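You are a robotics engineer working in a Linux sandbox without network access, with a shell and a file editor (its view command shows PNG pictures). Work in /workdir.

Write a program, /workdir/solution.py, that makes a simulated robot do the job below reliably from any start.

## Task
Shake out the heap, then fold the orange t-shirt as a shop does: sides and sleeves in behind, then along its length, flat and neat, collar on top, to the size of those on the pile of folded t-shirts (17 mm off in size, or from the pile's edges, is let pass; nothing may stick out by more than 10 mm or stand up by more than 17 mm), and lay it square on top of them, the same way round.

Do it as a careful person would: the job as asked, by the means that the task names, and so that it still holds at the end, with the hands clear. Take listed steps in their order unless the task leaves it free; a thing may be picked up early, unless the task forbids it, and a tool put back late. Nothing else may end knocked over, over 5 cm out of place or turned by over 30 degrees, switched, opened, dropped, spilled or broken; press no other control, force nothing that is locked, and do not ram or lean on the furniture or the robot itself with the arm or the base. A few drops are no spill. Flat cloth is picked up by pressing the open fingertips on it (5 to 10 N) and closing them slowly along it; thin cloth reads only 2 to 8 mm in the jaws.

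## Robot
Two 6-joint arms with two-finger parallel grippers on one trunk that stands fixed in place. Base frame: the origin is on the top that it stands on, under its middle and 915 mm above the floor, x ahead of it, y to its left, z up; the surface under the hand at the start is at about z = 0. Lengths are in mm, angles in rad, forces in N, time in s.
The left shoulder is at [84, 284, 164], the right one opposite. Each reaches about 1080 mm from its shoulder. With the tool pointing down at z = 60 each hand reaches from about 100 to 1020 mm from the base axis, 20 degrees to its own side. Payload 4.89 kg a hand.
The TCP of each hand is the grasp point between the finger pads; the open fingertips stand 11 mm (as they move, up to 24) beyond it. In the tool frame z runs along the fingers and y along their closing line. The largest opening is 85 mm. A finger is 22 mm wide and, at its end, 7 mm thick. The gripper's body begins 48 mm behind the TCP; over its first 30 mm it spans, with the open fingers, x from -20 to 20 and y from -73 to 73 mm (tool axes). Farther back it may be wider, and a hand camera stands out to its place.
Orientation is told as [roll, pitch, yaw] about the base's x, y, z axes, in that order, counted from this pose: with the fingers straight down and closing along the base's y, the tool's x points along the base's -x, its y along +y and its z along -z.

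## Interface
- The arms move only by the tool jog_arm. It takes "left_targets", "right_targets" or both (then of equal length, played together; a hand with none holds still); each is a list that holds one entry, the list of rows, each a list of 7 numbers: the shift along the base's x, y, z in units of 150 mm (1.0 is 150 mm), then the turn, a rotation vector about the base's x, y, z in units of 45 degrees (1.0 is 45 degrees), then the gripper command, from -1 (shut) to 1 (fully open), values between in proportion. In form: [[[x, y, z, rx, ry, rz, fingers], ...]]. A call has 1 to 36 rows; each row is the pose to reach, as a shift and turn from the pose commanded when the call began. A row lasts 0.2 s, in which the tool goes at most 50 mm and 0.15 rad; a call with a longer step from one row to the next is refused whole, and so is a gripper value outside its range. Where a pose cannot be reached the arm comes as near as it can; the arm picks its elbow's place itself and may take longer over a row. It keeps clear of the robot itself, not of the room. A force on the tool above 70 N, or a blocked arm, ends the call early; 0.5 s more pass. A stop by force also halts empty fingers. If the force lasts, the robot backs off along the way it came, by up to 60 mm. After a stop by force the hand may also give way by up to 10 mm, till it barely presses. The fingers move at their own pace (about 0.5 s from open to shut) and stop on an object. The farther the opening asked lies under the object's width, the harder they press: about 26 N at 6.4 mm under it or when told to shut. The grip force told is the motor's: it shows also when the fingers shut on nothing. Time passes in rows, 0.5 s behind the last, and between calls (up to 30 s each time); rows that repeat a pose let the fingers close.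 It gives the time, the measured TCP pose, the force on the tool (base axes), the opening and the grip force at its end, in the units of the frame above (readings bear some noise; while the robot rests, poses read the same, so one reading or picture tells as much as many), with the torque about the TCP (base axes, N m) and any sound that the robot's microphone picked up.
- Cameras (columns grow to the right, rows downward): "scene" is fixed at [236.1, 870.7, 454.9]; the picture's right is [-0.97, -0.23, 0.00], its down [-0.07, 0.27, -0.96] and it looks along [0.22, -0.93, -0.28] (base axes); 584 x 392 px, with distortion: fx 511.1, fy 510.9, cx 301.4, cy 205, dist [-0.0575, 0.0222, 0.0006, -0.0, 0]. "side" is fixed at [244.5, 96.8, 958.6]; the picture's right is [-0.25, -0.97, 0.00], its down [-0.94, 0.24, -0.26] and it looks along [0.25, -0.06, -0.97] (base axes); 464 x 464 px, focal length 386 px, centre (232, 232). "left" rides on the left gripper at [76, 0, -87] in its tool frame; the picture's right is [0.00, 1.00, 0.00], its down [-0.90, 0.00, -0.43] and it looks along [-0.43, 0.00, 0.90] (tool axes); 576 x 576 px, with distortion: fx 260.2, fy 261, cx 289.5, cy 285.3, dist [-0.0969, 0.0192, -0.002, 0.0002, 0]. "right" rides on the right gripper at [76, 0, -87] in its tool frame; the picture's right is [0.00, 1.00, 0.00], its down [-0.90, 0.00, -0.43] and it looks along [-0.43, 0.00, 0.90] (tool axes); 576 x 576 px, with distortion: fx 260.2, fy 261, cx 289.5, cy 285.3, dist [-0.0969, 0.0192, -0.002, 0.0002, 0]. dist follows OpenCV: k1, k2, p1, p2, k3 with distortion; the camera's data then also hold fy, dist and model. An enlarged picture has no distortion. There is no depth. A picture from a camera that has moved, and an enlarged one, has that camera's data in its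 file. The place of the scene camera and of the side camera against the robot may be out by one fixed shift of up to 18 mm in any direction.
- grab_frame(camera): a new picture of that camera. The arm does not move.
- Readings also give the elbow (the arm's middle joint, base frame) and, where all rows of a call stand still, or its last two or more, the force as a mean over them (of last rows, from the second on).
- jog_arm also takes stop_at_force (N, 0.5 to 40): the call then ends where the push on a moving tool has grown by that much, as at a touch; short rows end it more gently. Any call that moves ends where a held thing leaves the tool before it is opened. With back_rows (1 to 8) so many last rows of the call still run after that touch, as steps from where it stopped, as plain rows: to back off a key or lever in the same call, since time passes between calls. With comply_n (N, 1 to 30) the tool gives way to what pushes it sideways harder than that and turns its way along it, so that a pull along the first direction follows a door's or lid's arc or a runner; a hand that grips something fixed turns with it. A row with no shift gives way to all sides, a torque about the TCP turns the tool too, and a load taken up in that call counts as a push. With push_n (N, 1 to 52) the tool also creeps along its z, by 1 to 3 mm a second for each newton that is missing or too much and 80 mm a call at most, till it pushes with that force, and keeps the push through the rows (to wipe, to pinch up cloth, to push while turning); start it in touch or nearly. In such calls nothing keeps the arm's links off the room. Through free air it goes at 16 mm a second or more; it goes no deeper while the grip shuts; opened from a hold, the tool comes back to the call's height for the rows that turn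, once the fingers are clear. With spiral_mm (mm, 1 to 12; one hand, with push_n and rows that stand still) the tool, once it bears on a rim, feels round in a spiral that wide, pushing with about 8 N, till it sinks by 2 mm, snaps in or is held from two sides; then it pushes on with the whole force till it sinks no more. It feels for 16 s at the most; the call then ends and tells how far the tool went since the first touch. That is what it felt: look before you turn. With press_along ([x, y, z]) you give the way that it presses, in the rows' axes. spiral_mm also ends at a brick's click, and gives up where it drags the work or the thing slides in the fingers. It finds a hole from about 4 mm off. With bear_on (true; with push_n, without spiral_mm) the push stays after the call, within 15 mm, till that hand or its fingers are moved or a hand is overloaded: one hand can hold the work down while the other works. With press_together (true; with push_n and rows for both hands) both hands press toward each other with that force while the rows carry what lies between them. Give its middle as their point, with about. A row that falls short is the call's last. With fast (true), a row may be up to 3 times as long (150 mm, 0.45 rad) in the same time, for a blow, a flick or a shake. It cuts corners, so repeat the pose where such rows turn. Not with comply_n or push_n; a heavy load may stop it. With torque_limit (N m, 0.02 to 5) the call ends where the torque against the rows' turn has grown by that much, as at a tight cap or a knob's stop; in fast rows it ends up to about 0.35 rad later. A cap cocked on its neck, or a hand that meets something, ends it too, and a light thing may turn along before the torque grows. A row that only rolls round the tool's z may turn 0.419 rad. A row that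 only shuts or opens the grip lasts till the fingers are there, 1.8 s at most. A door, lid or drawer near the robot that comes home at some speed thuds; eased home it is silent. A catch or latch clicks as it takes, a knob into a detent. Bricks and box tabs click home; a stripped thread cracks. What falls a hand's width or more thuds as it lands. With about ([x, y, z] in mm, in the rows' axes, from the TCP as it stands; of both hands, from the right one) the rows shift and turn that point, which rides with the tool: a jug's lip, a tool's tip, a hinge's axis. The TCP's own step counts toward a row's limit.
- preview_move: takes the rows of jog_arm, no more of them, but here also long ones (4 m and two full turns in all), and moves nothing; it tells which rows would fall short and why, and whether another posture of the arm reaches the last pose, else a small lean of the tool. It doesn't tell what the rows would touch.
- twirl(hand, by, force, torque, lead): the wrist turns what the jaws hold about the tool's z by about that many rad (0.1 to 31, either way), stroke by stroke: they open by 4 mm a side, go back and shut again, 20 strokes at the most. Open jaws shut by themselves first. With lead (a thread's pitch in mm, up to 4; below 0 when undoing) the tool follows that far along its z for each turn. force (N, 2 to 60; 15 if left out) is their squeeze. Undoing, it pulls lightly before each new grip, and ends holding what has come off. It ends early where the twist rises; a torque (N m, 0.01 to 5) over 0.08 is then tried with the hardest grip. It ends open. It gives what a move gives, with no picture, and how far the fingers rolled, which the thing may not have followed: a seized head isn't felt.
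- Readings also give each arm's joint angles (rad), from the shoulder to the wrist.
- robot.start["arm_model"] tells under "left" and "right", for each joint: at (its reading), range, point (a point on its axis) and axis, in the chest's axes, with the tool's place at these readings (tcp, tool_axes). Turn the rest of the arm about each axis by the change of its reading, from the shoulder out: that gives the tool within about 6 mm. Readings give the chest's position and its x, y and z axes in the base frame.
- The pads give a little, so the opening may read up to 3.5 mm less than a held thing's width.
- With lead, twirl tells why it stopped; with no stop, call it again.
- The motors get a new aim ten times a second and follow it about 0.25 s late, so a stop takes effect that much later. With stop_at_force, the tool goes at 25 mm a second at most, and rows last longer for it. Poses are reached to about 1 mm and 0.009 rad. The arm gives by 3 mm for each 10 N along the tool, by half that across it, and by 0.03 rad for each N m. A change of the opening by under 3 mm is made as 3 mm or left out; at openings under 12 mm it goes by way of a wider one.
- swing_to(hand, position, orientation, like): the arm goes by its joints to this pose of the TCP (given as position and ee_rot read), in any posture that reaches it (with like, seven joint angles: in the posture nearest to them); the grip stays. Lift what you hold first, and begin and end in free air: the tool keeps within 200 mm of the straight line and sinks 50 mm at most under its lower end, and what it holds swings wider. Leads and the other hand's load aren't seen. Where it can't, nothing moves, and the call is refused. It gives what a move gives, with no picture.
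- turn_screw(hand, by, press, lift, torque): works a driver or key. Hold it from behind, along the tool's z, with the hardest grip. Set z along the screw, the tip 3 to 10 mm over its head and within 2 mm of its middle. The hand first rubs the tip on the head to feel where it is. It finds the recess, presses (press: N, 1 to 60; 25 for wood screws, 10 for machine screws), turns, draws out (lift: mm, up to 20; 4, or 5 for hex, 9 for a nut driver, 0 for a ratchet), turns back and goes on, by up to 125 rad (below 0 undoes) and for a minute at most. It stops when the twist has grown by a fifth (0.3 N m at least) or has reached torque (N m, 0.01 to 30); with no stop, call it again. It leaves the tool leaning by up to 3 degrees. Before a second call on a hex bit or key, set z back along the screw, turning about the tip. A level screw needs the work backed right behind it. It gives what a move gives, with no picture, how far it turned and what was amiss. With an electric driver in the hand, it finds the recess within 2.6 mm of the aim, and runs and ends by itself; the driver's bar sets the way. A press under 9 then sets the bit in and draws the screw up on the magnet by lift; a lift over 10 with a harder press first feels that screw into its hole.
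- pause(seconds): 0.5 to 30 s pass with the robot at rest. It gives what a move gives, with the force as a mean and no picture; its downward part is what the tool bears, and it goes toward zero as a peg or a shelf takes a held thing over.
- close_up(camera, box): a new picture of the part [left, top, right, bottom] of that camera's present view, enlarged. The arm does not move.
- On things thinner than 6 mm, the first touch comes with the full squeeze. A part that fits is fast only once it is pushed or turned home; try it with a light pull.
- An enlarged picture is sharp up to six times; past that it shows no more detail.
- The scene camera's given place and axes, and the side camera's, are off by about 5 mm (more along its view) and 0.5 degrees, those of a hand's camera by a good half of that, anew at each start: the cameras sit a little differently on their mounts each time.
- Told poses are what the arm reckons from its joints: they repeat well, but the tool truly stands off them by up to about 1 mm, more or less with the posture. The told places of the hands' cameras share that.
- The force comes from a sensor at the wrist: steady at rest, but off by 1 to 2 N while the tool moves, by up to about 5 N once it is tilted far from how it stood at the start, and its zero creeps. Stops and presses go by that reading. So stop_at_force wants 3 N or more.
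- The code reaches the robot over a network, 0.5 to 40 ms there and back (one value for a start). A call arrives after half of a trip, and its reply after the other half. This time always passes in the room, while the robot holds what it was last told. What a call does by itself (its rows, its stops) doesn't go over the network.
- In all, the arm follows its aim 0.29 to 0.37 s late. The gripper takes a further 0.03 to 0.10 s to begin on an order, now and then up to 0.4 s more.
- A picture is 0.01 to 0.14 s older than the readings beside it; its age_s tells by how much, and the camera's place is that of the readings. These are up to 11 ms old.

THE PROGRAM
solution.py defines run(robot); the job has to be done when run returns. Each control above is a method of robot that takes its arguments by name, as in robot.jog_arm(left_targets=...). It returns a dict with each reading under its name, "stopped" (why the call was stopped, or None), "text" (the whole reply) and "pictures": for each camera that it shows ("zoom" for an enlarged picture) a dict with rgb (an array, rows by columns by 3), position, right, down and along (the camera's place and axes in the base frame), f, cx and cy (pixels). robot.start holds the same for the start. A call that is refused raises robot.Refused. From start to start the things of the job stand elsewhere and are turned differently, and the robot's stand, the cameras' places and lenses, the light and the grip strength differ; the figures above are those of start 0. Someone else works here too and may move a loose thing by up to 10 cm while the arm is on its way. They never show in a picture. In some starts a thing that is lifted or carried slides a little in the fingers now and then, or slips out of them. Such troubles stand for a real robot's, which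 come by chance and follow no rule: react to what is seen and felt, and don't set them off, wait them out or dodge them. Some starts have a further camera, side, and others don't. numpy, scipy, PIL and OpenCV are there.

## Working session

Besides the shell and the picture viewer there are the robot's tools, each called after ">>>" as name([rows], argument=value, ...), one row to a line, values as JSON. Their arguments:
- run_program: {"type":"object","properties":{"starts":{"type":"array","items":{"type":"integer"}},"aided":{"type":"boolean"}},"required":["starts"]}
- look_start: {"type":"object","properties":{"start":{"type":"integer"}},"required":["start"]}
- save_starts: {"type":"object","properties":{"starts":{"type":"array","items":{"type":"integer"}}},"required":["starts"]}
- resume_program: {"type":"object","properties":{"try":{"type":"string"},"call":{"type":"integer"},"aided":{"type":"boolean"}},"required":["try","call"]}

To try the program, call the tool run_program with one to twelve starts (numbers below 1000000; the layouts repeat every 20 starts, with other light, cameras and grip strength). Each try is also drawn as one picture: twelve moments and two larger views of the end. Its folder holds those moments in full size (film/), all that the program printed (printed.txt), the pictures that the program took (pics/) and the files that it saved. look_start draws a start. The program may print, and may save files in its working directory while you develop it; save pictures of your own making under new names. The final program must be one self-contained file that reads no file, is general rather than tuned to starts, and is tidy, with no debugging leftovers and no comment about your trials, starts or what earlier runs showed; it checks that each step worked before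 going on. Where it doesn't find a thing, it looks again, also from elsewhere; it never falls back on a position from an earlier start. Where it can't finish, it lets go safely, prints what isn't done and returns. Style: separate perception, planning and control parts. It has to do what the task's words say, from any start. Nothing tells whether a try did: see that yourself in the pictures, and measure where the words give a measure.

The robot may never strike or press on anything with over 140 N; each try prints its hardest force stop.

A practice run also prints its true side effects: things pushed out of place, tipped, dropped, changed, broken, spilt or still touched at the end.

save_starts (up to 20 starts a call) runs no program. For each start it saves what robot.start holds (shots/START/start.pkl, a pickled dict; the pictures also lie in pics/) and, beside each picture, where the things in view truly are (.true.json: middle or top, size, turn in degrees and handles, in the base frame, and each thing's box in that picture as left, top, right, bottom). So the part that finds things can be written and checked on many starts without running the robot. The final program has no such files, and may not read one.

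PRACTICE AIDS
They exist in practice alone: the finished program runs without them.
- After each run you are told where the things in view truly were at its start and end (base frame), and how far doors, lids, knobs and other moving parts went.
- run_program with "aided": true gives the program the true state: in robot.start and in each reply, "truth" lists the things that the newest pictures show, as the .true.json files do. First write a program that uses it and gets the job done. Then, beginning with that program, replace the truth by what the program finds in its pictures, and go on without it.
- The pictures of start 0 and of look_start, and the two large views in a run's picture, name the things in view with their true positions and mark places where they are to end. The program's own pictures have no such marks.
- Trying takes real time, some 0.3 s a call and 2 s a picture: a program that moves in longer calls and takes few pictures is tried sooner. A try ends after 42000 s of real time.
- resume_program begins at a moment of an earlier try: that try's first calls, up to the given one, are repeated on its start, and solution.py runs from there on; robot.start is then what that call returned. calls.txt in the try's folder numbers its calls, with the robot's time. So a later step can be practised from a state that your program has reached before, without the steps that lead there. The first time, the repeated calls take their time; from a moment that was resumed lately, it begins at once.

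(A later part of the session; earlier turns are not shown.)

>>> run_program(starts=[0,2,4,7,9,15,5,10,11,16,6,13], aided=true)

```text
start 0: the program ran to its end; ended at 212 s after 139 calls; force stops 1, the hardest at 75 N; side effects: none; picture: runs/010_start0/film.png
truly, at the start (base frame, mm): orange t-shirt middle [358.0, 80.0, 35.0], its own corners (two of the hem, then the upper outer ends) [[402.0, 73.0, 1.0], [352.0, 53.0, 2.0], [242.0, 70.0, 1.0], [398.0, 138.0, 1.0]], the middle of its top edge [329.0, 81.0, 56.0], 18% lying open; salad spinner lid middle [578.0, 530.0, 148.0], turned to -0.0 degrees (shut 0.0, open 100.0); salad spinner crank middle [580.0, 375.0, 69.0], turned to -0.0 degrees (shut 0.0, open 360.0); nutcracker lever middle [832.0, 358.0, 245.0], turned to 85.0 degrees (shut 0.0, open 85.0); salad spinner basket middle [580.0, 530.0, 63.0], turned to 0.0 degrees (shut 0.0, open 90.0); salad spinner middle [580.0, 522.0, 70.0], turned -90.0 degrees; paper towel roll middle [792.0, 495.0, 140.0], turned -3.0 degrees; walnut middle [680.0, 289.0, 14.0], turned -80.0 degrees; sealed box of foil sheets middle [765.0, -100.0, 45.0], turned -76.0 degrees; ramekin middle [592.0, -240.0, 23.0], turned -102.0 degrees; walnut middle [697.0, 217.0, 14.0], turned -59.0 degrees; walnut middle [674.0, 141.0, 14.0], turned 8.0 degrees; nutcracker middle [825.0, 255.0, 37.0], turned -4.0 degrees; folded blue t-shirt middle [299.0, 514.0, 31.0], turned -85.0 degrees; folded green t-shirt middle [304.0, 513.0, 10.0], turned -86.0 degrees
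truly, at the end (base frame, mm): orange t-shirt middle [268.0, 449.0, 36.0], its own corners (two of the hem, then the upper outer ends) [[366.0, 597.0, 52.0], [401.0, 490.0, 58.0], [276.0, 382.0, 19.0], [172.0, 419.0, 20.0]], the middle of its top edge [216.0, 301.0, 2.0], 41% lying open; hand coffee mill crank middle [465.0, 810.0, 169.0], turned to 0.0 degrees (shut 0.0, open 360.0); salad spinner lid middle [578.0, 530.0, 148.0], turned to -0.0 degrees (shut 0.0, open 100.0); folded blue t-shirt middle [325.0, 522.0, 31.0], turned -92.0 degrees; lid middle [265.0, 760.0, 56.0], turned -90.0 degrees; salad spinner basket middle [580.0, 530.0, 63.0], turned to 0.0 degrees (shut 0.0, open 90.0); folded green t-shirt middle [327.0, 515.0, 10.0], turned -93.0 degrees; salad spinner middle [580.0, 522.0, 70.0], turned -90.0 degrees; lid middle [280.0, 910.0, 119.0], turned -90.0 degrees; snap lid tub middle [265.0, 760.0, 29.0], turned -90.0 degrees; hand coffee mill middle [530.0, 810.0, 74.0], turned -90.0 degrees; hand coffee mill grounds drawer middle [502.0, 810.0, 35.0], slid to 0.0 (shut 0.0, open 75.0); salad spinner crank middle [580.0, 375.0, 69.0], turned to -0.0 degrees (shut 0.0, open 360.0); preserving jar middle [280.0, 910.0, 62.0], turned -90.0 degrees
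truly, parts that move: salad spinner lid turns from 0 (shut) to 100 (open) degrees: -0 at the start, -0 to -0 on the way, -0 at the end; salad spinner crank turns from 0 (shut) to 360 (open) degrees: -0 at the start, -0 to -0 on the way, -0 at the end; nutcracker lever turns from 0 (shut) to 85 (open) degrees: 85 at the start, 85 to 85 on the way, 85 at the end; salad spinner basket turns from 0 (shut) to 90 (open) degrees: 0 at the start, 0 to 0 on the way, 0 at the end; hand coffee mill crank turns from 0 (shut) to 360 (open) degrees: 0 at the start, 0 to 0 on the way, 0 at the end; hand coffee mill grounds drawer slides from 0 (shut) to 75 (open) mm: 0 at the start, 0 to 0 on the way, 0 at the end

start 2: the program ran to its end; ended at 162 s after 86 calls; force stops 0; side effects: nut dish tipped; nut dish was pushed out of place; child tee is still touched; picture: runs/010_start2/film.png
truly, at the start (base frame, mm): orange t-shirt middle [354.0, 77.0, 32.0], its own corners (two of the hem, then the upper outer ends) [[350.0, 156.0, 1.0], [358.0, 84.0, 1.0], [256.0, 28.0, 1.0], [431.0, 132.0, 1.0]], the middle of its top edge [332.0, -7.0, 5.0], 21% lying open; salad spinner lid middle [578.0, 530.0, 148.0], turned to -0.0 degrees (shut 0.0, open 100.0); salad spinner crank middle [580.0, 375.0, 69.0], turned to -0.0 degrees (shut 0.0, open 360.0); salad spinner basket middle [580.0, 530.0, 63.0], turned to 0.0 degrees (shut 0.0, open 90.0); salad spinner middle [580.0, 522.0, 70.0], turned -90.0 degrees; nutcracker lever middle [825.0, 384.0, 245.0], turned to 85.0 degrees (shut 0.0, open 85.0); ramekin middle [571.0, -223.0, 23.0], turned -116.0 degrees; paper towel roll middle [810.0, 509.0, 140.0], turned -2.0 degrees; sealed box of foil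 sheets middle [765.0, -100.0, 45.0], turned -76.0 degrees; walnut middle [658.0, 289.0, 14.0], turned -74.0 degrees; walnut middle [694.0, 209.0, 14.0], turned -62.0 degrees; folded blue t-shirt middle [273.0, 518.0, 31.0], turned -109.0 degrees; rinsed brussels sprout middle [782.0, 624.0, 16.0], turned 5.0 degrees; hand coffee mill crank middle [465.0, 810.0, 169.0], turned to 0.0 degrees (shut 0.0, open 360.0); folded green t-shirt middle [272.0, 514.0, 10.0], turned -111.0 degrees; nutcracker middle [826.0, 281.0, 37.0], turned 1.0 degrees
truly, at the end (base frame, mm): orange t-shirt middle [355.0, -20.0, 6.0], its own corners (two of the hem, then the upper outer ends) [[581.0, 19.0, 16.0], [569.0, -131.0, 2.0], [255.0, -152.0, 1.0], [263.0, 36.0, 14.0]], the middle of its top edge [159.0, 17.0, 2.0], 69% lying open; ramekin middle [585.0, -192.0, 40.0], turned -99.0 degrees; sealed box of foil sheets middle [765.0, -100.0, 45.0], turned -76.0 degrees; walnut middle [706.0, 120.0, 14.0], turned -1.0 degrees; walnut middle [694.0, 209.0, 14.0], turned -62.0 degrees
truly, parts that move: salad spinner lid turns from 0 (shut) to 100 (open) degrees: -0 at the start, -0 to -0 on the way, -0 at the end; salad spinner crank turns from 0 (shut) to 360 (open) degrees: -0 at the start, -0 to -0 on the way, -0 at the end; salad spinner basket turns from 0 (shut) to 90 (open) degrees: 0 at the start, 0 to 0 on the way, 0 at the end; nutcracker lever turns from 0 (shut) to 85 (open) degrees: 85 at the start, 85 to 85 on the way, 85 at the end; hand coffee mill crank turns from 0 (shut) to 360 (open) degrees: 0 at the start, 0 to 0 on the way, 0 at the end; hand coffee mill grounds drawer slides from 0 (shut) to 75 (open) mm: 0 at the start, 0 to 0 on the way, 0 at the end
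Not done: the fingers do not hold the cloth

start 4: the program ran to its end; ended at 207 s after 98 calls; force stops 0; side effects: none; picture: runs/010_start4/film.png
truly, at the start (base frame, mm): orange t-shirt middle [332.0, 80.0, 35.0], its own corners (two of the hem, then the upper outer ends) [[288.0, 87.0, 1.0], [338.0, 107.0, 2.0], [448.0, 89.0, 1.0], [292.0, 22.0, 1.0]], the middle of its top edge [362.0, 79.0, 56.0], 18% lying open; salad spinner lid middle [578.0, 530.0, 148.0], turned to -0.0 degrees (shut 0.0, open 100.0); salad spinner crank middle [580.0, 375.0, 69.0], turned to -0.0 degrees (shut 0.0, open 360.0); salad spinner basket middle [580.0, 530.0, 63.0], turned to 0.0 degrees (shut 0.0, open 90.0); salad spinner middle [580.0, 522.0, 70.0], turned -90.0 degrees; nutcracker lever middle [827.0, 362.0, 245.0], turned to 85.0 degrees (shut 0.0, open 85.0); walnut middle [665.0, 292.0, 14.0], turned -57.0 degrees; sealed box of foil sheets middle [765.0, -100.0, 45.0], turned -76.0 degrees; paper towel roll middle [809.0, 497.0, 140.0], turned -1.0 degrees; ramekin middle [540.0, -270.0, 23.0], turned -103.0 degrees; walnut middle [687.0, 141.0, 14.0], turned 1.0 degrees; walnut middle [686.0, 211.0, 14.0], turned -31.0 degrees; folded blue t-shirt middle [284.0, 533.0, 31.0], turned -103.0 degrees; folded green t-shirt middle [284.0, 525.0, 10.0], turned -105.0 degrees; nutcracker middle [826.0, 259.0, 37.0], turned -1.0 degrees
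truly, at the end (base frame, mm): orange t-shirt middle [347.0, 27.0, 4.0], its own corners (two of the hem, then the upper outer ends) [[526.0, 176.0, 2.0], [536.0, -111.0, 2.0], [223.0, -153.0, 1.0], [247.0, 271.0, 6.0]], the middle of its top edge [151.0, 32.0, 2.0], 96% lying open; folded green t-shirt middle [284.0, 525.0, 10.0], turned -105.0 degrees; folded blue t-shirt middle [285.0, 534.0, 31.0], turned -103.0 degrees; ramekin middle [540.0, -270.0, 23.0], turned -103.0 degrees
truly, parts that move: salad spinner lid turns from 0 (shut) to 100 (open) degrees: -0 at the start, -0 to -0 on the way, -0 at the end; salad spinner crank turns from 0 (shut) to 360 (open) degrees: -0 at the start, -0 to -0 on the way, -0 at the end; salad spinner basket turns from 0 (shut) to 90 (open) degrees: 0 at the start, 0 to 0 on the way, 0 at the end; nutcracker lever turns from 0 (shut) to 85 (open) degrees: 85 at the start, 85 to 85 on the way, 85 at the end; hand coffee mill crank turns from 0 (shut) to 360 (open) degrees: 0 at the start, 0 to 0 on the way, 0 at the end; hand coffee mill grounds drawer slides from 0 (shut) to 75 (open) mm: 0 at the start, 0 to 0 on the way, 0 at the end
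Not done: the shirt does not lie flat

start 7: the program ran to its end; ended at 177 s after 91 calls; force stops 0; side effects: none; picture: runs/010_start7/film.png
truly, at the start (base frame, mm): orange t-shirt middle [336.0, 83.0, 32.0], its own corners (two of the hem, then the upper outer ends) [[340.0, 4.0, 1.0], [332.0, 76.0, 1.0], [434.0, 132.0, 1.0], [259.0, 28.0, 1.0]], the middle of its top edge [358.0, 167.0, 5.0], 21% lying open; salad spinner lid middle [578.0, 530.0, 148.0], turned to -0.0 degrees (shut 0.0, open 100.0); salad spinner crank middle [580.0, 375.0, 69.0], turned to -0.0 degrees (shut 0.0, open 360.0); salad spinner basket middle [580.0, 530.0, 63.0], turned to 0.0 degrees (shut 0.0, open 90.0); salad spinner middle [580.0, 522.0, 70.0], turned -90.0 degrees; nutcracker lever middle [824.0, 374.0, 245.0], turned to 85.0 degrees (shut 0.0, open 85.0); paper towel roll middle [790.0, 501.0, 140.0], turned -1.0 degrees; sealed box of foil sheets middle [765.0, -100.0, 45.0], turned -76.0 degrees; ramekin middle [582.0, -240.0, 23.0], turned -79.0 degrees; folded blue t-shirt middle [305.0, 506.0, 31.0], turned -86.0 degrees; walnut middle [707.0, 128.0, 14.0], turned -10.0 degrees; hand coffee mill crank middle [465.0, 810.0, 169.0], turned to 0.0 degrees (shut 0.0, open 360.0); walnut middle [659.0, 272.0, 14.0], turned -75.0 degrees; folded green t-shirt middle [309.0, 504.0, 10.0], turned -87.0 degrees; walnut middle [687.0, 206.0, 14.0], turned -50.0 degrees
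truly, at the end (base frame, mm): orange t-shirt middle [348.0, 19.0, 4.0], its own corners (two of the hem, then the upper outer ends) [[577.0, 171.0, 7.0], [554.0, -115.0, 2.0], [231.0, -218.0, 8.0], [242.0, 155.0, 3.0]], the middle of its top edge [152.0, 26.0, 2.0], 95% lying open; folded green t-shirt middle [310.0, 504.0, 10.0], turned -87.0 degrees; folded blue t-shirt middle [305.0, 506.0, 31.0], turned -86.0 degrees; ramekin middle [582.0, -240.0, 23.0], turned -79.0 degrees
truly, parts that move: salad spinner lid turns from 0 (shut) to 100 (open) degrees: -0 at the start, -0 to -0 on the way, -0 at the end; salad spinner crank turns from 0 (shut) to 360 (open) degrees: -0 at the start, -0 to -0 on the way, -0 at the end; salad spinner basket turns from 0 (shut) to 90 (open) degrees: 0 at the start, 0 to 0 on the way, 0 at the end; nutcracker lever turns from 0 (shut) to 85 (open) degrees: 85 at the start, 85 to 85 on the way, 85 at the end; hand coffee mill crank turns from 0 (shut) to 360 (open) degrees: 0 at the start, 0 to 0 on the way, 0 at the end; hand coffee mill grounds drawer slides from 0 (shut) to 75 (open) mm: 0 at the start, 0 to 0 on the way, 0 at the end
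Not done: the shirt does not lie flat

start 9: the program ran to its end; ended at 215 s after 102 calls; force stops 0; side effects: none; picture: runs/010_start9/film.png
truly, at the start (base frame, mm): orange t-shirt middle [358.0, 80.0, 35.0], its own corners (two of the hem, then the upper outer ends) [[402.0, 73.0, 1.0], [352.0, 53.0, 2.0], [242.0, 71.0, 1.0], [398.0, 138.0, 1.0]], the middle of its top edge [329.0, 81.0, 56.0], 18% lying open; nutcracker lever middle [816.0, 350.0, 245.0], turned to 85.0 degrees (shut 0.0, open 85.0); salad spinner crank middle [580.0, 375.0, 69.0], turned to -0.0 degrees (shut 0.0, open 360.0); salad spinner lid middle [578.0, 530.0, 148.0], turned to -0.0 degrees (shut 0.0, open 100.0); paper towel roll middle [805.0, 501.0, 140.0], turned -10.0 degrees; salad spinner middle [580.0, 522.0, 70.0], turned -90.0 degrees; salad spinner basket middle [580.0, 530.0, 63.0], turned to 0.0 degrees (shut 0.0, open 90.0); walnut middle [684.0, 279.0, 14.0], turned -67.0 degrees; walnut middle [687.0, 206.0, 14.0], turned -50.0 degrees; nutcracker middle [815.0, 247.0, 37.0], turned -1.0 degrees; walnut middle [673.0, 136.0, 14.0], turned -9.0 degrees; ramekin middle [582.0, -243.0, 23.0], turned -65.0 degrees; sealed box of foil sheets middle [765.0, -100.0, 45.0], turned -76.0 degrees; folded blue t-shirt middle [291.0, 510.0, 31.0], turned -96.0 degrees; folded green t-shirt middle [292.0, 500.0, 10.0], turned -97.0 degrees
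truly, at the end (base frame, mm): orange t-shirt middle [359.0, 13.0, 5.0], its own corners (two of the hem, then the upper outer ends) [[576.0, 172.0, 11.0], [582.0, -121.0, 4.0], [250.0, -226.0, 6.0], [241.0, 229.0, 5.0]], the middle of its top edge [169.0, 7.0, 4.0], 95% lying open; walnut middle [673.0, 136.0, 14.0], turned -9.0 degrees; walnut middle [687.0, 206.0, 14.0], turned -50.0 degrees; ramekin middle [582.0, -243.0, 23.0], turned -65.0 degrees; walnut middle [684.0, 279.0, 14.0], turned -67.0 degrees; sealed box of foil sheets middle [771.0, -99.0, 45.0], turned -78.0 degrees; salad spinner crank middle [580.0, 375.0, 69.0], turned to -0.0 degrees (shut 0.0, open 360.0); nutcracker middle [815.0, 247.0, 37.0], turned -1.0 degrees; nutcracker lever middle [816.0, 350.0, 245.0], turned to 85.0 degrees (shut 0.0, open 85.0); salad spinner middle [580.0, 522.0, 70.0], turned -90.0 degrees; salad spinner basket middle [580.0, 530.0, 63.0], turned to 0.0 degrees (shut 0.0, open 90.0); salad spinner lid middle [578.0, 530.0, 148.0], turned to -0.0 degrees (shut 0.0, open 100.0); paper towel roll middle [805.0, 501.0, 140.0], turned -10.0 degrees
truly, parts that move: nutcracker lever turns from 0 (shut) to 85 (open) degrees: 85 at the start, 85 to 85 on the way, 85 at the end; salad spinner crank turns from 0 (shut) to 360 (open) degrees: -0 at the start, -0 to -0 on the way, -0 at the end; salad spinner lid turns from 0 (shut) to 100 (open) degrees: -0 at the start, -0 to -0 on the way, -0 at the end; salad spinner basket turns from 0 (shut) to 90 (open) degrees: 0 at the start, 0 to 0 on the way, 0 at the end; hand coffee mill crank turns from 0 (shut) to 360 (open) degrees: 0 at the start, 0 to 0 on the way, 0 at the end; hand coffee mill grounds drawer slides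 from 0 (shut) to 75 (open) mm: 0 at the start, 0 to 0 on the way, 0 at the end
Not done: the shirt does not lie flat

start 15: the program ran to its end; ended at 206 s after 134 calls; force stops 0; side effects: none; picture: runs/010_start15/film.png
truly, at the start (base frame, mm): orange t-shirt middle [354.0, 77.0, 32.0], its own corners (two of the hem, then the upper outer ends) [[350.0, 156.0, 1.0], [358.0, 84.0, 1.0], [256.0, 28.0, 1.0], [431.0, 132.0, 1.0]], the middle of its top edge [332.0, -7.0, 5.0], 21% lying open; salad spinner lid middle [578.0, 530.0, 148.0], turned to -0.0 degrees (shut 0.0, open 100.0); salad spinner crank middle [580.0, 375.0, 69.0], turned to -0.0 degrees (shut 0.0, open 360.0); nutcracker lever middle [834.0, 361.0, 245.0], turned to 85.0 degrees (shut 0.0, open 85.0); ramekin middle [584.0, -208.0, 23.0], turned -97.0 degrees; salad spinner basket middle [580.0, 530.0, 63.0], turned to 0.0 degrees (shut 0.0, open 90.0); salad spinner middle [580.0, 522.0, 70.0], turned -90.0 degrees; sealed box of foil sheets middle [765.0, -100.0, 45.0], turned -76.0 degrees; walnut middle [664.0, 280.0, 14.0], turned -88.0 degrees; walnut middle [670.0, 212.0, 14.0], turned -55.0 degrees; paper towel roll middle [846.0, 499.0, 140.0], turned 1.0 degrees; folded blue t-shirt middle [305.0, 526.0, 31.0], turned -92.0 degrees; folded green t-shirt middle [306.0, 520.0, 10.0], turned -93.0 degrees; walnut middle [674.0, 145.0, 14.0], turned -11.0 degrees
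truly, at the end (base frame, mm): orange t-shirt middle [311.0, 504.0, 61.0], its own corners (two of the hem, then the upper outer ends) [[328.0, 409.0, 3.0], [383.0, 424.0, 47.0], [323.0, 514.0, 51.0], [327.0, 503.0, 70.0]], the middle of its top edge [418.0, 527.0, 43.0], 26% lying open; hand coffee mill crank middle [465.0, 810.0, 169.0], turned to 0.0 degrees (shut 0.0, open 360.0); salad spinner lid middle [578.0, 530.0, 148.0], turned to -0.0 degrees (shut 0.0, open 100.0); folded blue t-shirt middle [347.0, 528.0, 31.0], turned -90.0 degrees; lid middle [265.0, 760.0, 56.0], turned -90.0 degrees; folded green t-shirt middle [349.0, 522.0, 10.0], turned -91.0 degrees; salad spinner basket middle [580.0, 530.0, 63.0], turned to 0.0 degrees (shut 0.0, open 90.0); salad spinner middle [580.0, 522.0, 70.0], turned -90.0 degrees; lid middle [280.0, 910.0, 119.0], turned -90.0 degrees; snap lid tub middle [265.0, 760.0, 29.0], turned -90.0 degrees; hand coffee mill middle [530.0, 810.0, 74.0], turned -90.0 degrees; hand coffee mill grounds drawer middle [502.0, 810.0, 35.0], slid to 0.0 (shut 0.0, open 75.0); salad spinner crank middle [580.0, 375.0, 69.0], turned to -0.0 degrees (shut 0.0, open 360.0)
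truly, parts that move: salad spinner lid turns from 0 (shut) to 100 (open) degrees: -0 at the start, -0 to -0 on the way, -0 at the end; salad spinner crank turns from 0 (shut) to 360 (open) degrees: -0 at the start, -0 to -0 on the way, -0 at the end; nutcracker lever turns from 0 (shut) to 85 (open) degrees: 85 at the start, 85 to 85 on the way, 85 at the end; salad spinner basket turns from 0 (shut) to 90 (open) degrees: 0 at the start, 0 to 0 on the way, 0 at the end; hand coffee mill crank turns from 0 (shut) to 360 (open) degrees: 0 at the start, 0 to 0 on the way, 0 at the end; hand coffee mill grounds drawer slides from 0 (shut) to 75 (open) mm: 0 at the start, 0 to 0 on the way, 0 at the end

start 5: the program ran to its end; ended at 200 s after 88 calls; force stops 1, the hardest at 86 N; side effects: none; picture: runs/010_start5/film.png
truly, at the start (base frame, mm): orange t-shirt middle [332.0, 80.0, 35.0], its own corners (two of the hem, then the upper outer ends) [[288.0, 87.0, 1.0], [338.0, 107.0, 2.0], [448.0, 89.0, 1.0], [292.0, 22.0, 1.0]], the middle of its top edge [362.0, 79.0, 56.0], 18% lying open; salad spinner crank middle [580.0, 375.0, 69.0], turned to -0.0 degrees (shut 0.0, open 360.0); salad spinner lid middle [578.0, 530.0, 148.0], turned to -0.0 degrees (shut 0.0, open 100.0); salad spinner middle [580.0, 522.0, 70.0], turned -90.0 degrees; salad spinner basket middle [580.0, 530.0, 63.0], turned to 0.0 degrees (shut 0.0, open 90.0); nutcracker lever middle [835.0, 382.0, 245.0], turned to 85.0 degrees (shut 0.0, open 85.0); sealed box of foil sheets middle [765.0, -100.0, 45.0], turned -76.0 degrees; ramekin middle [554.0, -256.0, 23.0], turned -72.0 degrees; walnut middle [662.0, 122.0, 14.0], turned -21.0 degrees; walnut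 middle [704.0, 273.0, 14.0], turned -111.0 degrees; walnut middle [687.0, 206.0, 14.0], turned -50.0 degrees; folded blue t-shirt middle [300.0, 500.0, 31.0], turned -100.0 degrees; paper towel roll middle [819.0, 512.0, 140.0], turned 2.0 degrees; folded green t-shirt middle [300.0, 489.0, 10.0], turned -101.0 degrees
truly, at the end (base frame, mm): orange t-shirt middle [349.0, 32.0, 5.0], its own corners (two of the hem, then the upper outer ends) [[555.0, 158.0, 2.0], [550.0, -116.0, 10.0], [287.0, -166.0, 8.0], [301.0, 131.0, 15.0]], the middle of its top edge [152.0, 34.0, 2.0], 86% lying open; folded green t-shirt middle [300.0, 489.0, 10.0], turned -101.0 degrees; folded blue t-shirt middle [300.0, 500.0, 31.0], turned -100.0 degrees; ramekin middle [554.0, -256.0, 23.0], turned -72.0 degrees
truly, parts that move: salad spinner crank turns from 0 (shut) to 360 (open) degrees: -0 at the start, -0 to -0 on the way, -0 at the end; salad spinner lid turns from 0 (shut) to 100 (open) degrees: -0 at the start, -0 to -0 on the way, -0 at the end; salad spinner basket turns from 0 (shut) to 90 (open) degrees: 0 at the start, 0 to 0 on the way, 0 at the end; nutcracker lever turns from 0 (shut) to 85 (open) degrees: 85 at the start, 85 to 85 on the way, 85 at the end; hand coffee mill crank turns from 0 (shut) to 360 (open) degrees: 0 at the start, 0 to 0 on the way, 0 at the end; hand coffee mill grounds drawer slides from 0 (shut) to 75 (open) mm: 0 at the start, 0 to 0 on the way, 0 at the end
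Not done: the shirt does not lie flat

start 10: the program ran to its end; ended at 178 s after 101 calls; force stops 1, the hardest at 70 N; side effects: foil box is still touched; picture: runs/010_start10/film.png
truly, at the start (base frame, mm): orange t-shirt middle [336.0, 83.0, 32.0], its own corners (two of the hem, then the upper outer ends) [[340.0, 4.0, 1.0], [332.0, 76.0, 1.0], [434.0, 132.0, 1.0], [259.0, 28.0, 1.0]], the middle of its top edge [358.0, 167.0, 5.0], 21% lying open; salad spinner lid middle [578.0, 530.0, 148.0], turned to -0.0 degrees (shut 0.0, open 100.0); salad spinner crank middle [580.0, 375.0, 69.0], turned to -0.0 degrees (shut 0.0, open 360.0); salad spinner basket middle [580.0, 530.0, 63.0], turned to 0.0 degrees (shut 0.0, open 90.0); salad spinner middle [580.0, 522.0, 70.0], turned -90.0 degrees; nutcracker lever middle [829.0, 372.0, 245.0], turned to 85.0 degrees (shut 0.0, open 85.0); ramekin middle [586.0, -217.0, 23.0], turned -89.0 degrees; paper towel roll middle [817.0, 499.0, 140.0], turned -1.0 degrees; sealed box of foil sheets middle [765.0, -100.0, 45.0], turned -76.0 degrees; folded blue t-shirt middle [304.0, 499.0, 31.0], turned -86.0 degrees; walnut middle [697.0, 273.0, 14.0], turned -78.0 degrees; folded green t-shirt middle [309.0, 497.0, 10.0], turned -87.0 degrees; walnut middle [687.0, 206.0, 14.0], turned -50.0 degrees
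truly, at the end (base frame, mm): orange t-shirt middle [394.0, 28.0, 8.0], its own corners (two of the hem, then the upper outer ends) [[587.0, 156.0, 2.0], [616.0, -21.0, 11.0], [315.0, 4.0, 21.0], [278.0, 110.0, 17.0]], the middle of its top edge [198.0, 10.0, 4.0], 57% lying open; walnut middle [706.0, 148.0, 14.0], turned -8.0 degrees; walnut middle [687.0, 206.0, 14.0], turned -50.0 degrees; sealed box of foil sheets middle [771.0, -99.0, 45.0], turned -77.0 degrees; walnut middle [697.0, 273.0, 14.0], turned -78.0 degrees; ramekin middle [586.0, -217.0, 23.0], turned -89.0 degrees; salad spinner crank middle [580.0, 375.0, 69.0], turned to -0.0 degrees (shut 0.0, open 360.0); nutcracker middle [830.0, 269.0, 37.0], turned 0.0 degrees; salad spinner middle [580.0, 522.0, 70.0], turned -90.0 degrees; nutcracker lever middle [829.0, 372.0, 245.0], turned to 85.0 degrees (shut 0.0, open 85.0); salad spinner basket middle [580.0, 530.0, 63.0], turned to 0.0 degrees (shut 0.0, open 90.0); salad spinner lid middle [578.0, 530.0, 148.0], turned to -0.0 degrees (shut 0.0, open 100.0); paper towel roll middle [817.0, 499.0, 140.0], turned -1.0 degrees
truly, parts that move: salad spinner lid turns from 0 (shut) to 100 (open) degrees: -0 at the start, -0 to -0 on the way, -0 at the end; salad spinner crank turns from 0 (shut) to 360 (open) degrees: -0 at the start, -0 to -0 on the way, -0 at the end; salad spinner basket turns from 0 (shut) to 90 (open) degrees: 0 at the start, 0 to 0 on the way, 0 at the end; nutcracker lever turns from 0 (shut) to 85 (open) degrees: 85 at the start, 85 to 85 on the way, 85 at the end; hand coffee mill crank turns from 0 (shut) to 360 (open) degrees: 0 at the start, 0 to 0 on the way, 0 at the end; hand coffee mill grounds drawer slides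 from 0 (shut) to 75 (open) mm: 0 at the start, 0 to 0 on the way, 0 at the end
Not done: stopped in row 3 (right hand): the force on the tool passed its limit at 70 N (the readings are from after the stop); the commanded pose is now the measured one

start 11: the program ran to its end; ended at 231 s after 132 calls; force stops 0; side effects: spinner lid was changed; child tee is still touched; picture: runs/010_start11/film.png
truly, at the start (base frame, mm): orange t-shirt middle [358.0, 80.0, 35.0], its own corners (two of the hem, then the upper outer ends) [[402.0, 73.0, 1.0], [352.0, 53.0, 2.0], [242.0, 71.0, 1.0], [398.0, 138.0, 1.0]], the middle of its top edge [329.0, 81.0, 56.0], 18% lying open; salad spinner lid middle [578.0, 530.0, 148.0], turned to -0.0 degrees (shut 0.0, open 100.0); salad spinner crank middle [580.0, 375.0, 69.0], turned to -0.0 degrees (shut 0.0, open 360.0); ramekin middle [569.0, -214.0, 23.0], turned -85.0 degrees; salad spinner basket middle [580.0, 530.0, 63.0], turned to 0.0 degrees (shut 0.0, open 90.0); salad spinner middle [580.0, 522.0, 70.0], turned -90.0 degrees; nutcracker lever middle [819.0, 367.0, 245.0], turned to 85.0 degrees (shut 0.0, open 85.0); sealed box of foil sheets middle [765.0, -100.0, 45.0], turned -76.0 degrees; walnut middle [698.0, 286.0, 14.0], turned -73.0 degrees; paper towel roll middle [832.0, 502.0, 140.0], turned -1.0 degrees; walnut middle [666.0, 214.0, 14.0], turned -40.0 degrees; folded blue t-shirt middle [283.0, 502.0, 31.0], turned -100.0 degrees; folded green t-shirt middle [284.0, 491.0, 10.0], turned -101.0 degrees; walnut middle [663.0, 153.0, 14.0], turned -6.0 degrees; nutcracker middle [817.0, 264.0, 37.0], turned -1.0 degrees
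truly, at the end (base frame, mm): orange t-shirt middle [243.0, 434.0, 40.0], its own corners (two of the hem, then the upper outer ends) [[363.0, 531.0, 61.0], [364.0, 425.0, 47.0], [174.0, 382.0, 29.0], [242.0, 377.0, 10.0]], the middle of its top edge [203.0, 292.0, 2.0], 36% lying open; hand coffee mill crank middle [465.0, 810.0, 169.0], turned to 0.0 degrees (shut 0.0, open 360.0); salad spinner lid middle [610.0, 527.0, 206.0], turned to 27.8 degrees (shut 0.0, open 100.0); lid middle [265.0, 760.0, 56.0], turned -90.0 degrees; folded blue t-shirt middle [286.0, 502.0, 31.0], turned -100.0 degrees; salad spinner basket middle [595.0, 527.0, 63.0], turned to 0.1 degrees (shut 0.0, open 90.0); folded green t-shirt middle [286.0, 491.0, 10.0], turned -101.0 degrees; lid middle [280.0, 910.0, 119.0], turned -90.0 degrees; snap lid tub middle [265.0, 760.0, 29.0], turned -90.0 degrees; salad spinner middle [595.0, 519.0, 70.0], turned -90.0 degrees; hand coffee mill middle [530.0, 810.0, 74.0], turned -90.0 degrees; hand coffee mill grounds drawer middle [502.0, 810.0, 35.0], slid to 0.0 (shut 0.0, open 75.0); preserving jar middle [280.0, 910.0, 62.0], turned -90.0 degrees
truly, parts that move: salad spinner lid turns from 0 (shut) to 100 (open) degrees: -0 at the start, -0 to 27.8 on the way, 27.8 at the end; salad spinner crank turns from 0 (shut) to 360 (open) degrees: -0 at the start, -0 to -0 on the way, 0 at the end; salad spinner basket turns from 0 (shut) to 90 (open) degrees: 0 at the start, 0 to 0.1 on the way, 0.1 at the end; nutcracker lever turns from 0 (shut) to 85 (open) degrees: 85 at the start, 85 to 85 on the way, 85 at the end; hand coffee mill crank turns from 0 (shut) to 360 (open) degrees: 0 at the start, 0 to 0 on the way, 0 at the end; hand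 coffee mill grounds drawer slides from 0 (shut) to 75 (open) mm: 0 at the start, 0 to 0 on the way, 0 at the end

start 16: the program ran to its end; ended at 179 s after 91 calls; force stops 0; side effects: none; picture: runs/010_start16/film.png
truly, at the start (base frame, mm): orange t-shirt middle [354.0, 77.0, 32.0], its own corners (two of the hem, then the upper outer ends) [[350.0, 156.0, 1.0], [358.0, 84.0, 1.0], [256.0, 28.0, 1.0], [431.0, 132.0, 1.0]], the middle of its top edge [332.0, -7.0, 5.0], 21% lying open; salad spinner crank middle [580.0, 375.0, 69.0], turned to -0.0 degrees (shut 0.0, open 360.0); salad spinner lid middle [578.0, 530.0, 148.0], turned to -0.0 degrees (shut 0.0, open 100.0); walnut middle [664.0, 290.0, 14.0], turned -97.0 degrees; nutcracker lever middle [821.0, 363.0, 245.0], turned to 85.0 degrees (shut 0.0, open 85.0); salad spinner middle [580.0, 522.0, 70.0], turned -90.0 degrees; salad spinner basket middle [580.0, 530.0, 63.0], turned to 0.0 degrees (shut 0.0, open 90.0); walnut middle [678.0, 212.0, 14.0], turned -16.0 degrees; walnut middle [691.0, 154.0, 14.0], turned -8.0 degrees; paper towel roll middle [808.0, 501.0, 140.0], turned 2.0 degrees; sealed box of foil sheets middle [765.0, -100.0, 45.0], turned -76.0 degrees; ramekin middle [575.0, -257.0, 23.0], turned -84.0 degrees; nutcracker middle [822.0, 260.0, 37.0], turned 0.0 degrees; folded blue t-shirt middle [275.0, 532.0, 31.0], turned -67.0 degrees; folded green t-shirt middle [278.0, 527.0, 10.0], turned -69.0 degrees
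truly, at the end (base frame, mm): orange t-shirt middle [382.0, 18.0, 4.0], its own corners (two of the hem, then the upper outer ends) [[602.0, 185.0, 9.0], [602.0, -118.0, 4.0], [279.0, -136.0, 1.0], [288.0, 166.0, 5.0]], the middle of its top edge [183.0, 9.0, 2.0], 94% lying open; walnut middle [678.0, 212.0, 14.0], turned -16.0 degrees; walnut middle [691.0, 154.0, 14.0], turned -8.0 degrees; walnut middle [664.0, 290.0, 14.0], turned -97.0 degrees; sealed box of foil sheets middle [765.0, -100.0, 45.0], turned -76.0 degrees; ramekin middle [575.0, -257.0, 23.0], turned -84.0 degrees; salad spinner crank middle [580.0, 375.0, 69.0], turned to -0.0 degrees (shut 0.0, open 360.0); nutcracker middle [822.0, 260.0, 37.0], turned 0.0 degrees; nutcracker lever middle [821.0, 363.0, 245.0], turned to 85.0 degrees (shut 0.0, open 85.0); salad spinner middle [580.0, 522.0, 70.0], turned -90.0 degrees; salad spinner basket middle [580.0, 530.0, 63.0], turned to 0.0 degrees (shut 0.0, open 90.0); salad spinner lid middle [578.0, 530.0, 148.0], turned to -0.0 degrees (shut 0.0, open 100.0); paper towel roll middle [808.0, 501.0, 140.0], turned 2.0 degrees
truly, parts that move: salad spinner crank turns from 0 (shut) to 360 (open) degrees: -0 at the start, -0 to -0 on the way, -0 at the end; salad spinner lid turns from 0 (shut) to 100 (open) degrees: -0 at the start, -0 to -0 on the way, -0 at the end; nutcracker lever turns from 0 (shut) to 85 (open) degrees: 85 at the start, 85 to 85 on the way, 85 at the end; salad spinner basket turns from 0 (shut) to 90 (open) degrees: 0 at the start, 0 to 0 on the way, 0 at the end; hand coffee mill crank turns from 0 (shut) to 360 (open) degrees: 0 at the start, 0 to 0 on the way, 0 at the end; hand coffee mill grounds drawer slides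 from 0 (shut) to 75 (open) mm: 0 at the start, 0 to 0 on the way, 0 at the end
Not done: the shirt does not lie flat

start 6: the program ran to its end; ended at 242 s after 144 calls; force stops 0; side effects: none; picture: runs/010_start6/film.png
truly, at the start (base frame, mm): orange t-shirt middle [332.0, 80.0, 35.0], its own corners (two of the hem, then the upper outer ends) [[288.0, 87.0, 1.0], [338.0, 107.0, 2.0], [448.0, 89.0, 1.0], [292.0, 22.0, 1.0]], the middle of its top edge [362.0, 79.0, 56.0], 18% lying open; ramekin middle [559.0, -247.0, 23.0], turned -75.0 degrees; sealed box of foil sheets middle [765.0, -100.0, 45.0], turned -76.0 degrees; salad spinner crank middle [580.0, 375.0, 69.0], turned to -0.0 degrees (shut 0.0, open 360.0); salad spinner lid middle [578.0, 530.0, 148.0], turned to -0.0 degrees (shut 0.0, open 100.0); salad spinner basket middle [580.0, 530.0, 63.0], turned to 0.0 degrees (shut 0.0, open 90.0); salad spinner middle [580.0, 522.0, 70.0], turned -90.0 degrees; nutcracker lever middle [838.0, 363.0, 245.0], turned to 85.0 degrees (shut 0.0, open 85.0); walnut middle [677.0, 279.0, 14.0], turned -73.0 degrees; folded blue t-shirt middle [270.0, 503.0, 31.0], turned -89.0 degrees; walnut middle [687.0, 206.0, 14.0], turned -50.0 degrees; walnut middle [658.0, 144.0, 14.0], turned -5.0 degrees; folded green t-shirt middle [272.0, 498.0, 10.0], turned -91.0 degrees
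truly, at the end (base frame, mm): orange t-shirt middle [261.0, 525.0, 56.0], its own corners (two of the hem, then the upper outer ends) [[372.0, 543.0, 58.0], [356.0, 446.0, 55.0], [280.0, 546.0, 48.0], [262.0, 542.0, 51.0]], the middle of its top edge [353.0, 502.0, 58.0], 27% lying open; hand coffee mill crank middle [465.0, 810.0, 169.0], turned to 0.0 degrees (shut 0.0, open 360.0); salad spinner lid middle [578.0, 530.0, 148.0], turned to -0.0 degrees (shut 0.0, open 100.0); lid middle [265.0, 760.0, 56.0], turned -90.0 degrees; folded blue t-shirt middle [294.0, 512.0, 31.0], turned -102.0 degrees; salad spinner basket middle [580.0, 530.0, 63.0], turned to 0.0 degrees (shut 0.0, open 90.0); salad spinner middle [580.0, 522.0, 70.0], turned -90.0 degrees; folded green t-shirt middle [294.0, 502.0, 10.0], turned -103.0 degrees; lid middle [280.0, 910.0, 119.0], turned -90.0 degrees; snap lid tub middle [265.0, 760.0, 29.0], turned -90.0 degrees; hand coffee mill middle [530.0, 810.0, 74.0], turned -90.0 degrees; hand coffee mill grounds drawer middle [502.0, 810.0, 35.0], slid to 0.0 (shut 0.0, open 75.0); salad spinner crank middle [580.0, 375.0, 69.0], turned to -0.0 degrees (shut 0.0, open 360.0); preserving jar middle [280.0, 910.0, 62.0], turned -90.0 degrees
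truly, parts that move: salad spinner crank turns from 0 (shut) to 360 (open) degrees: -0 at the start, -0 to -0 on the way, -0 at the end; salad spinner lid turns from 0 (shut) to 100 (open) degrees: -0 at the start, -0 to -0 on the way, -0 at the end; salad spinner basket turns from 0 (shut) to 90 (open) degrees: 0 at the start, 0 to 0 on the way, 0 at the end; nutcracker lever turns from 0 (shut) to 85 (open) degrees: 85 at the start, 85 to 85 on the way, 85 at the end; hand coffee mill crank turns from 0 (shut) to 360 (open) degrees: 0 at the start, 0 to 0 on the way, 0 at the end; hand coffee mill grounds drawer slides from 0 (shut) to 75 (open) mm: 0 at the start, 0 to 0 on the way, 0 at the end

start 13: the program ran to its end; ended at 193 s after 106 calls; force stops 0; side effects: none; picture: runs/010_start13/film.png
truly, at the start (base frame, mm): orange t-shirt middle [336.0, 83.0, 32.0], its own corners (two of the hem, then the upper outer ends) [[340.0, 4.0, 1.0], [332.0, 76.0, 1.0], [434.0, 132.0, 1.0], [259.0, 28.0, 1.0]], the middle of its top edge [358.0, 167.0, 5.0], 21% lying open; salad spinner lid middle [578.0, 530.0, 148.0], turned to -0.0 degrees (shut 0.0, open 100.0); salad spinner crank middle [580.0, 375.0, 69.0], turned to -0.0 degrees (shut 0.0, open 360.0); salad spinner basket middle [580.0, 530.0, 63.0], turned to 0.0 degrees (shut 0.0, open 90.0); salad spinner middle [580.0, 522.0, 70.0], turned -90.0 degrees; nutcracker lever middle [810.0, 358.0, 245.0], turned to 85.0 degrees (shut 0.0, open 85.0); paper towel roll middle [800.0, 485.0, 140.0], turned -2.0 degrees; ramekin middle [552.0, -221.0, 23.0], turned -81.0 degrees; sealed box of foil sheets middle [765.0, -100.0, 45.0], turned -76.0 degrees; walnut middle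 [684.0, 271.0, 14.0], turned -82.0 degrees; walnut middle [675.0, 124.0, 14.0], turned -18.0 degrees; walnut middle [687.0, 206.0, 14.0], turned -50.0 degrees; folded blue t-shirt middle [296.0, 527.0, 31.0], turned -106.0 degrees; hand coffee mill crank middle [465.0, 810.0, 169.0], turned to 0.0 degrees (shut 0.0, open 360.0); folded green t-shirt middle [295.0, 521.0, 10.0], turned -108.0 degrees; nutcracker middle [814.0, 255.0, 37.0], turned 2.0 degrees
truly, at the end (base frame, mm): orange t-shirt middle [276.0, 60.0, 14.0], its own corners (two of the hem, then the upper outer ends) [[210.0, 150.0, 23.0], [222.0, -2.0, 30.0], [256.0, 72.0, 21.0], [257.0, 51.0, 12.0]], the middle of its top edge [153.0, 72.0, 2.0], 31% lying open
truly, parts that move: salad spinner lid turns from 0 (shut) to 100 (open) degrees: -0 at the start, -0 to -0 on the way, -0 at the end; salad spinner crank turns from 0 (shut) to 360 (open) degrees: -0 at the start, -0 to -0 on the way, -0 at the end; salad spinner basket turns from 0 (shut) to 90 (open) degrees: 0 at the start, 0 to 0 on the way, 0 at the end; nutcracker lever turns from 0 (shut) to 85 (open) degrees: 85 at the start, 85 to 85 on the way, 85 at the end; hand coffee mill crank turns from 0 (shut) to 360 (open) degrees: 0 at the start, 0 to 0 on the way, 0 at the end; hand coffee mill grounds drawer slides from 0 (shut) to 75 (open) mm: 0 at the start, 0 to 0 on the way, 0 at the end
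Not done: the arms cannot reach the shirt
```

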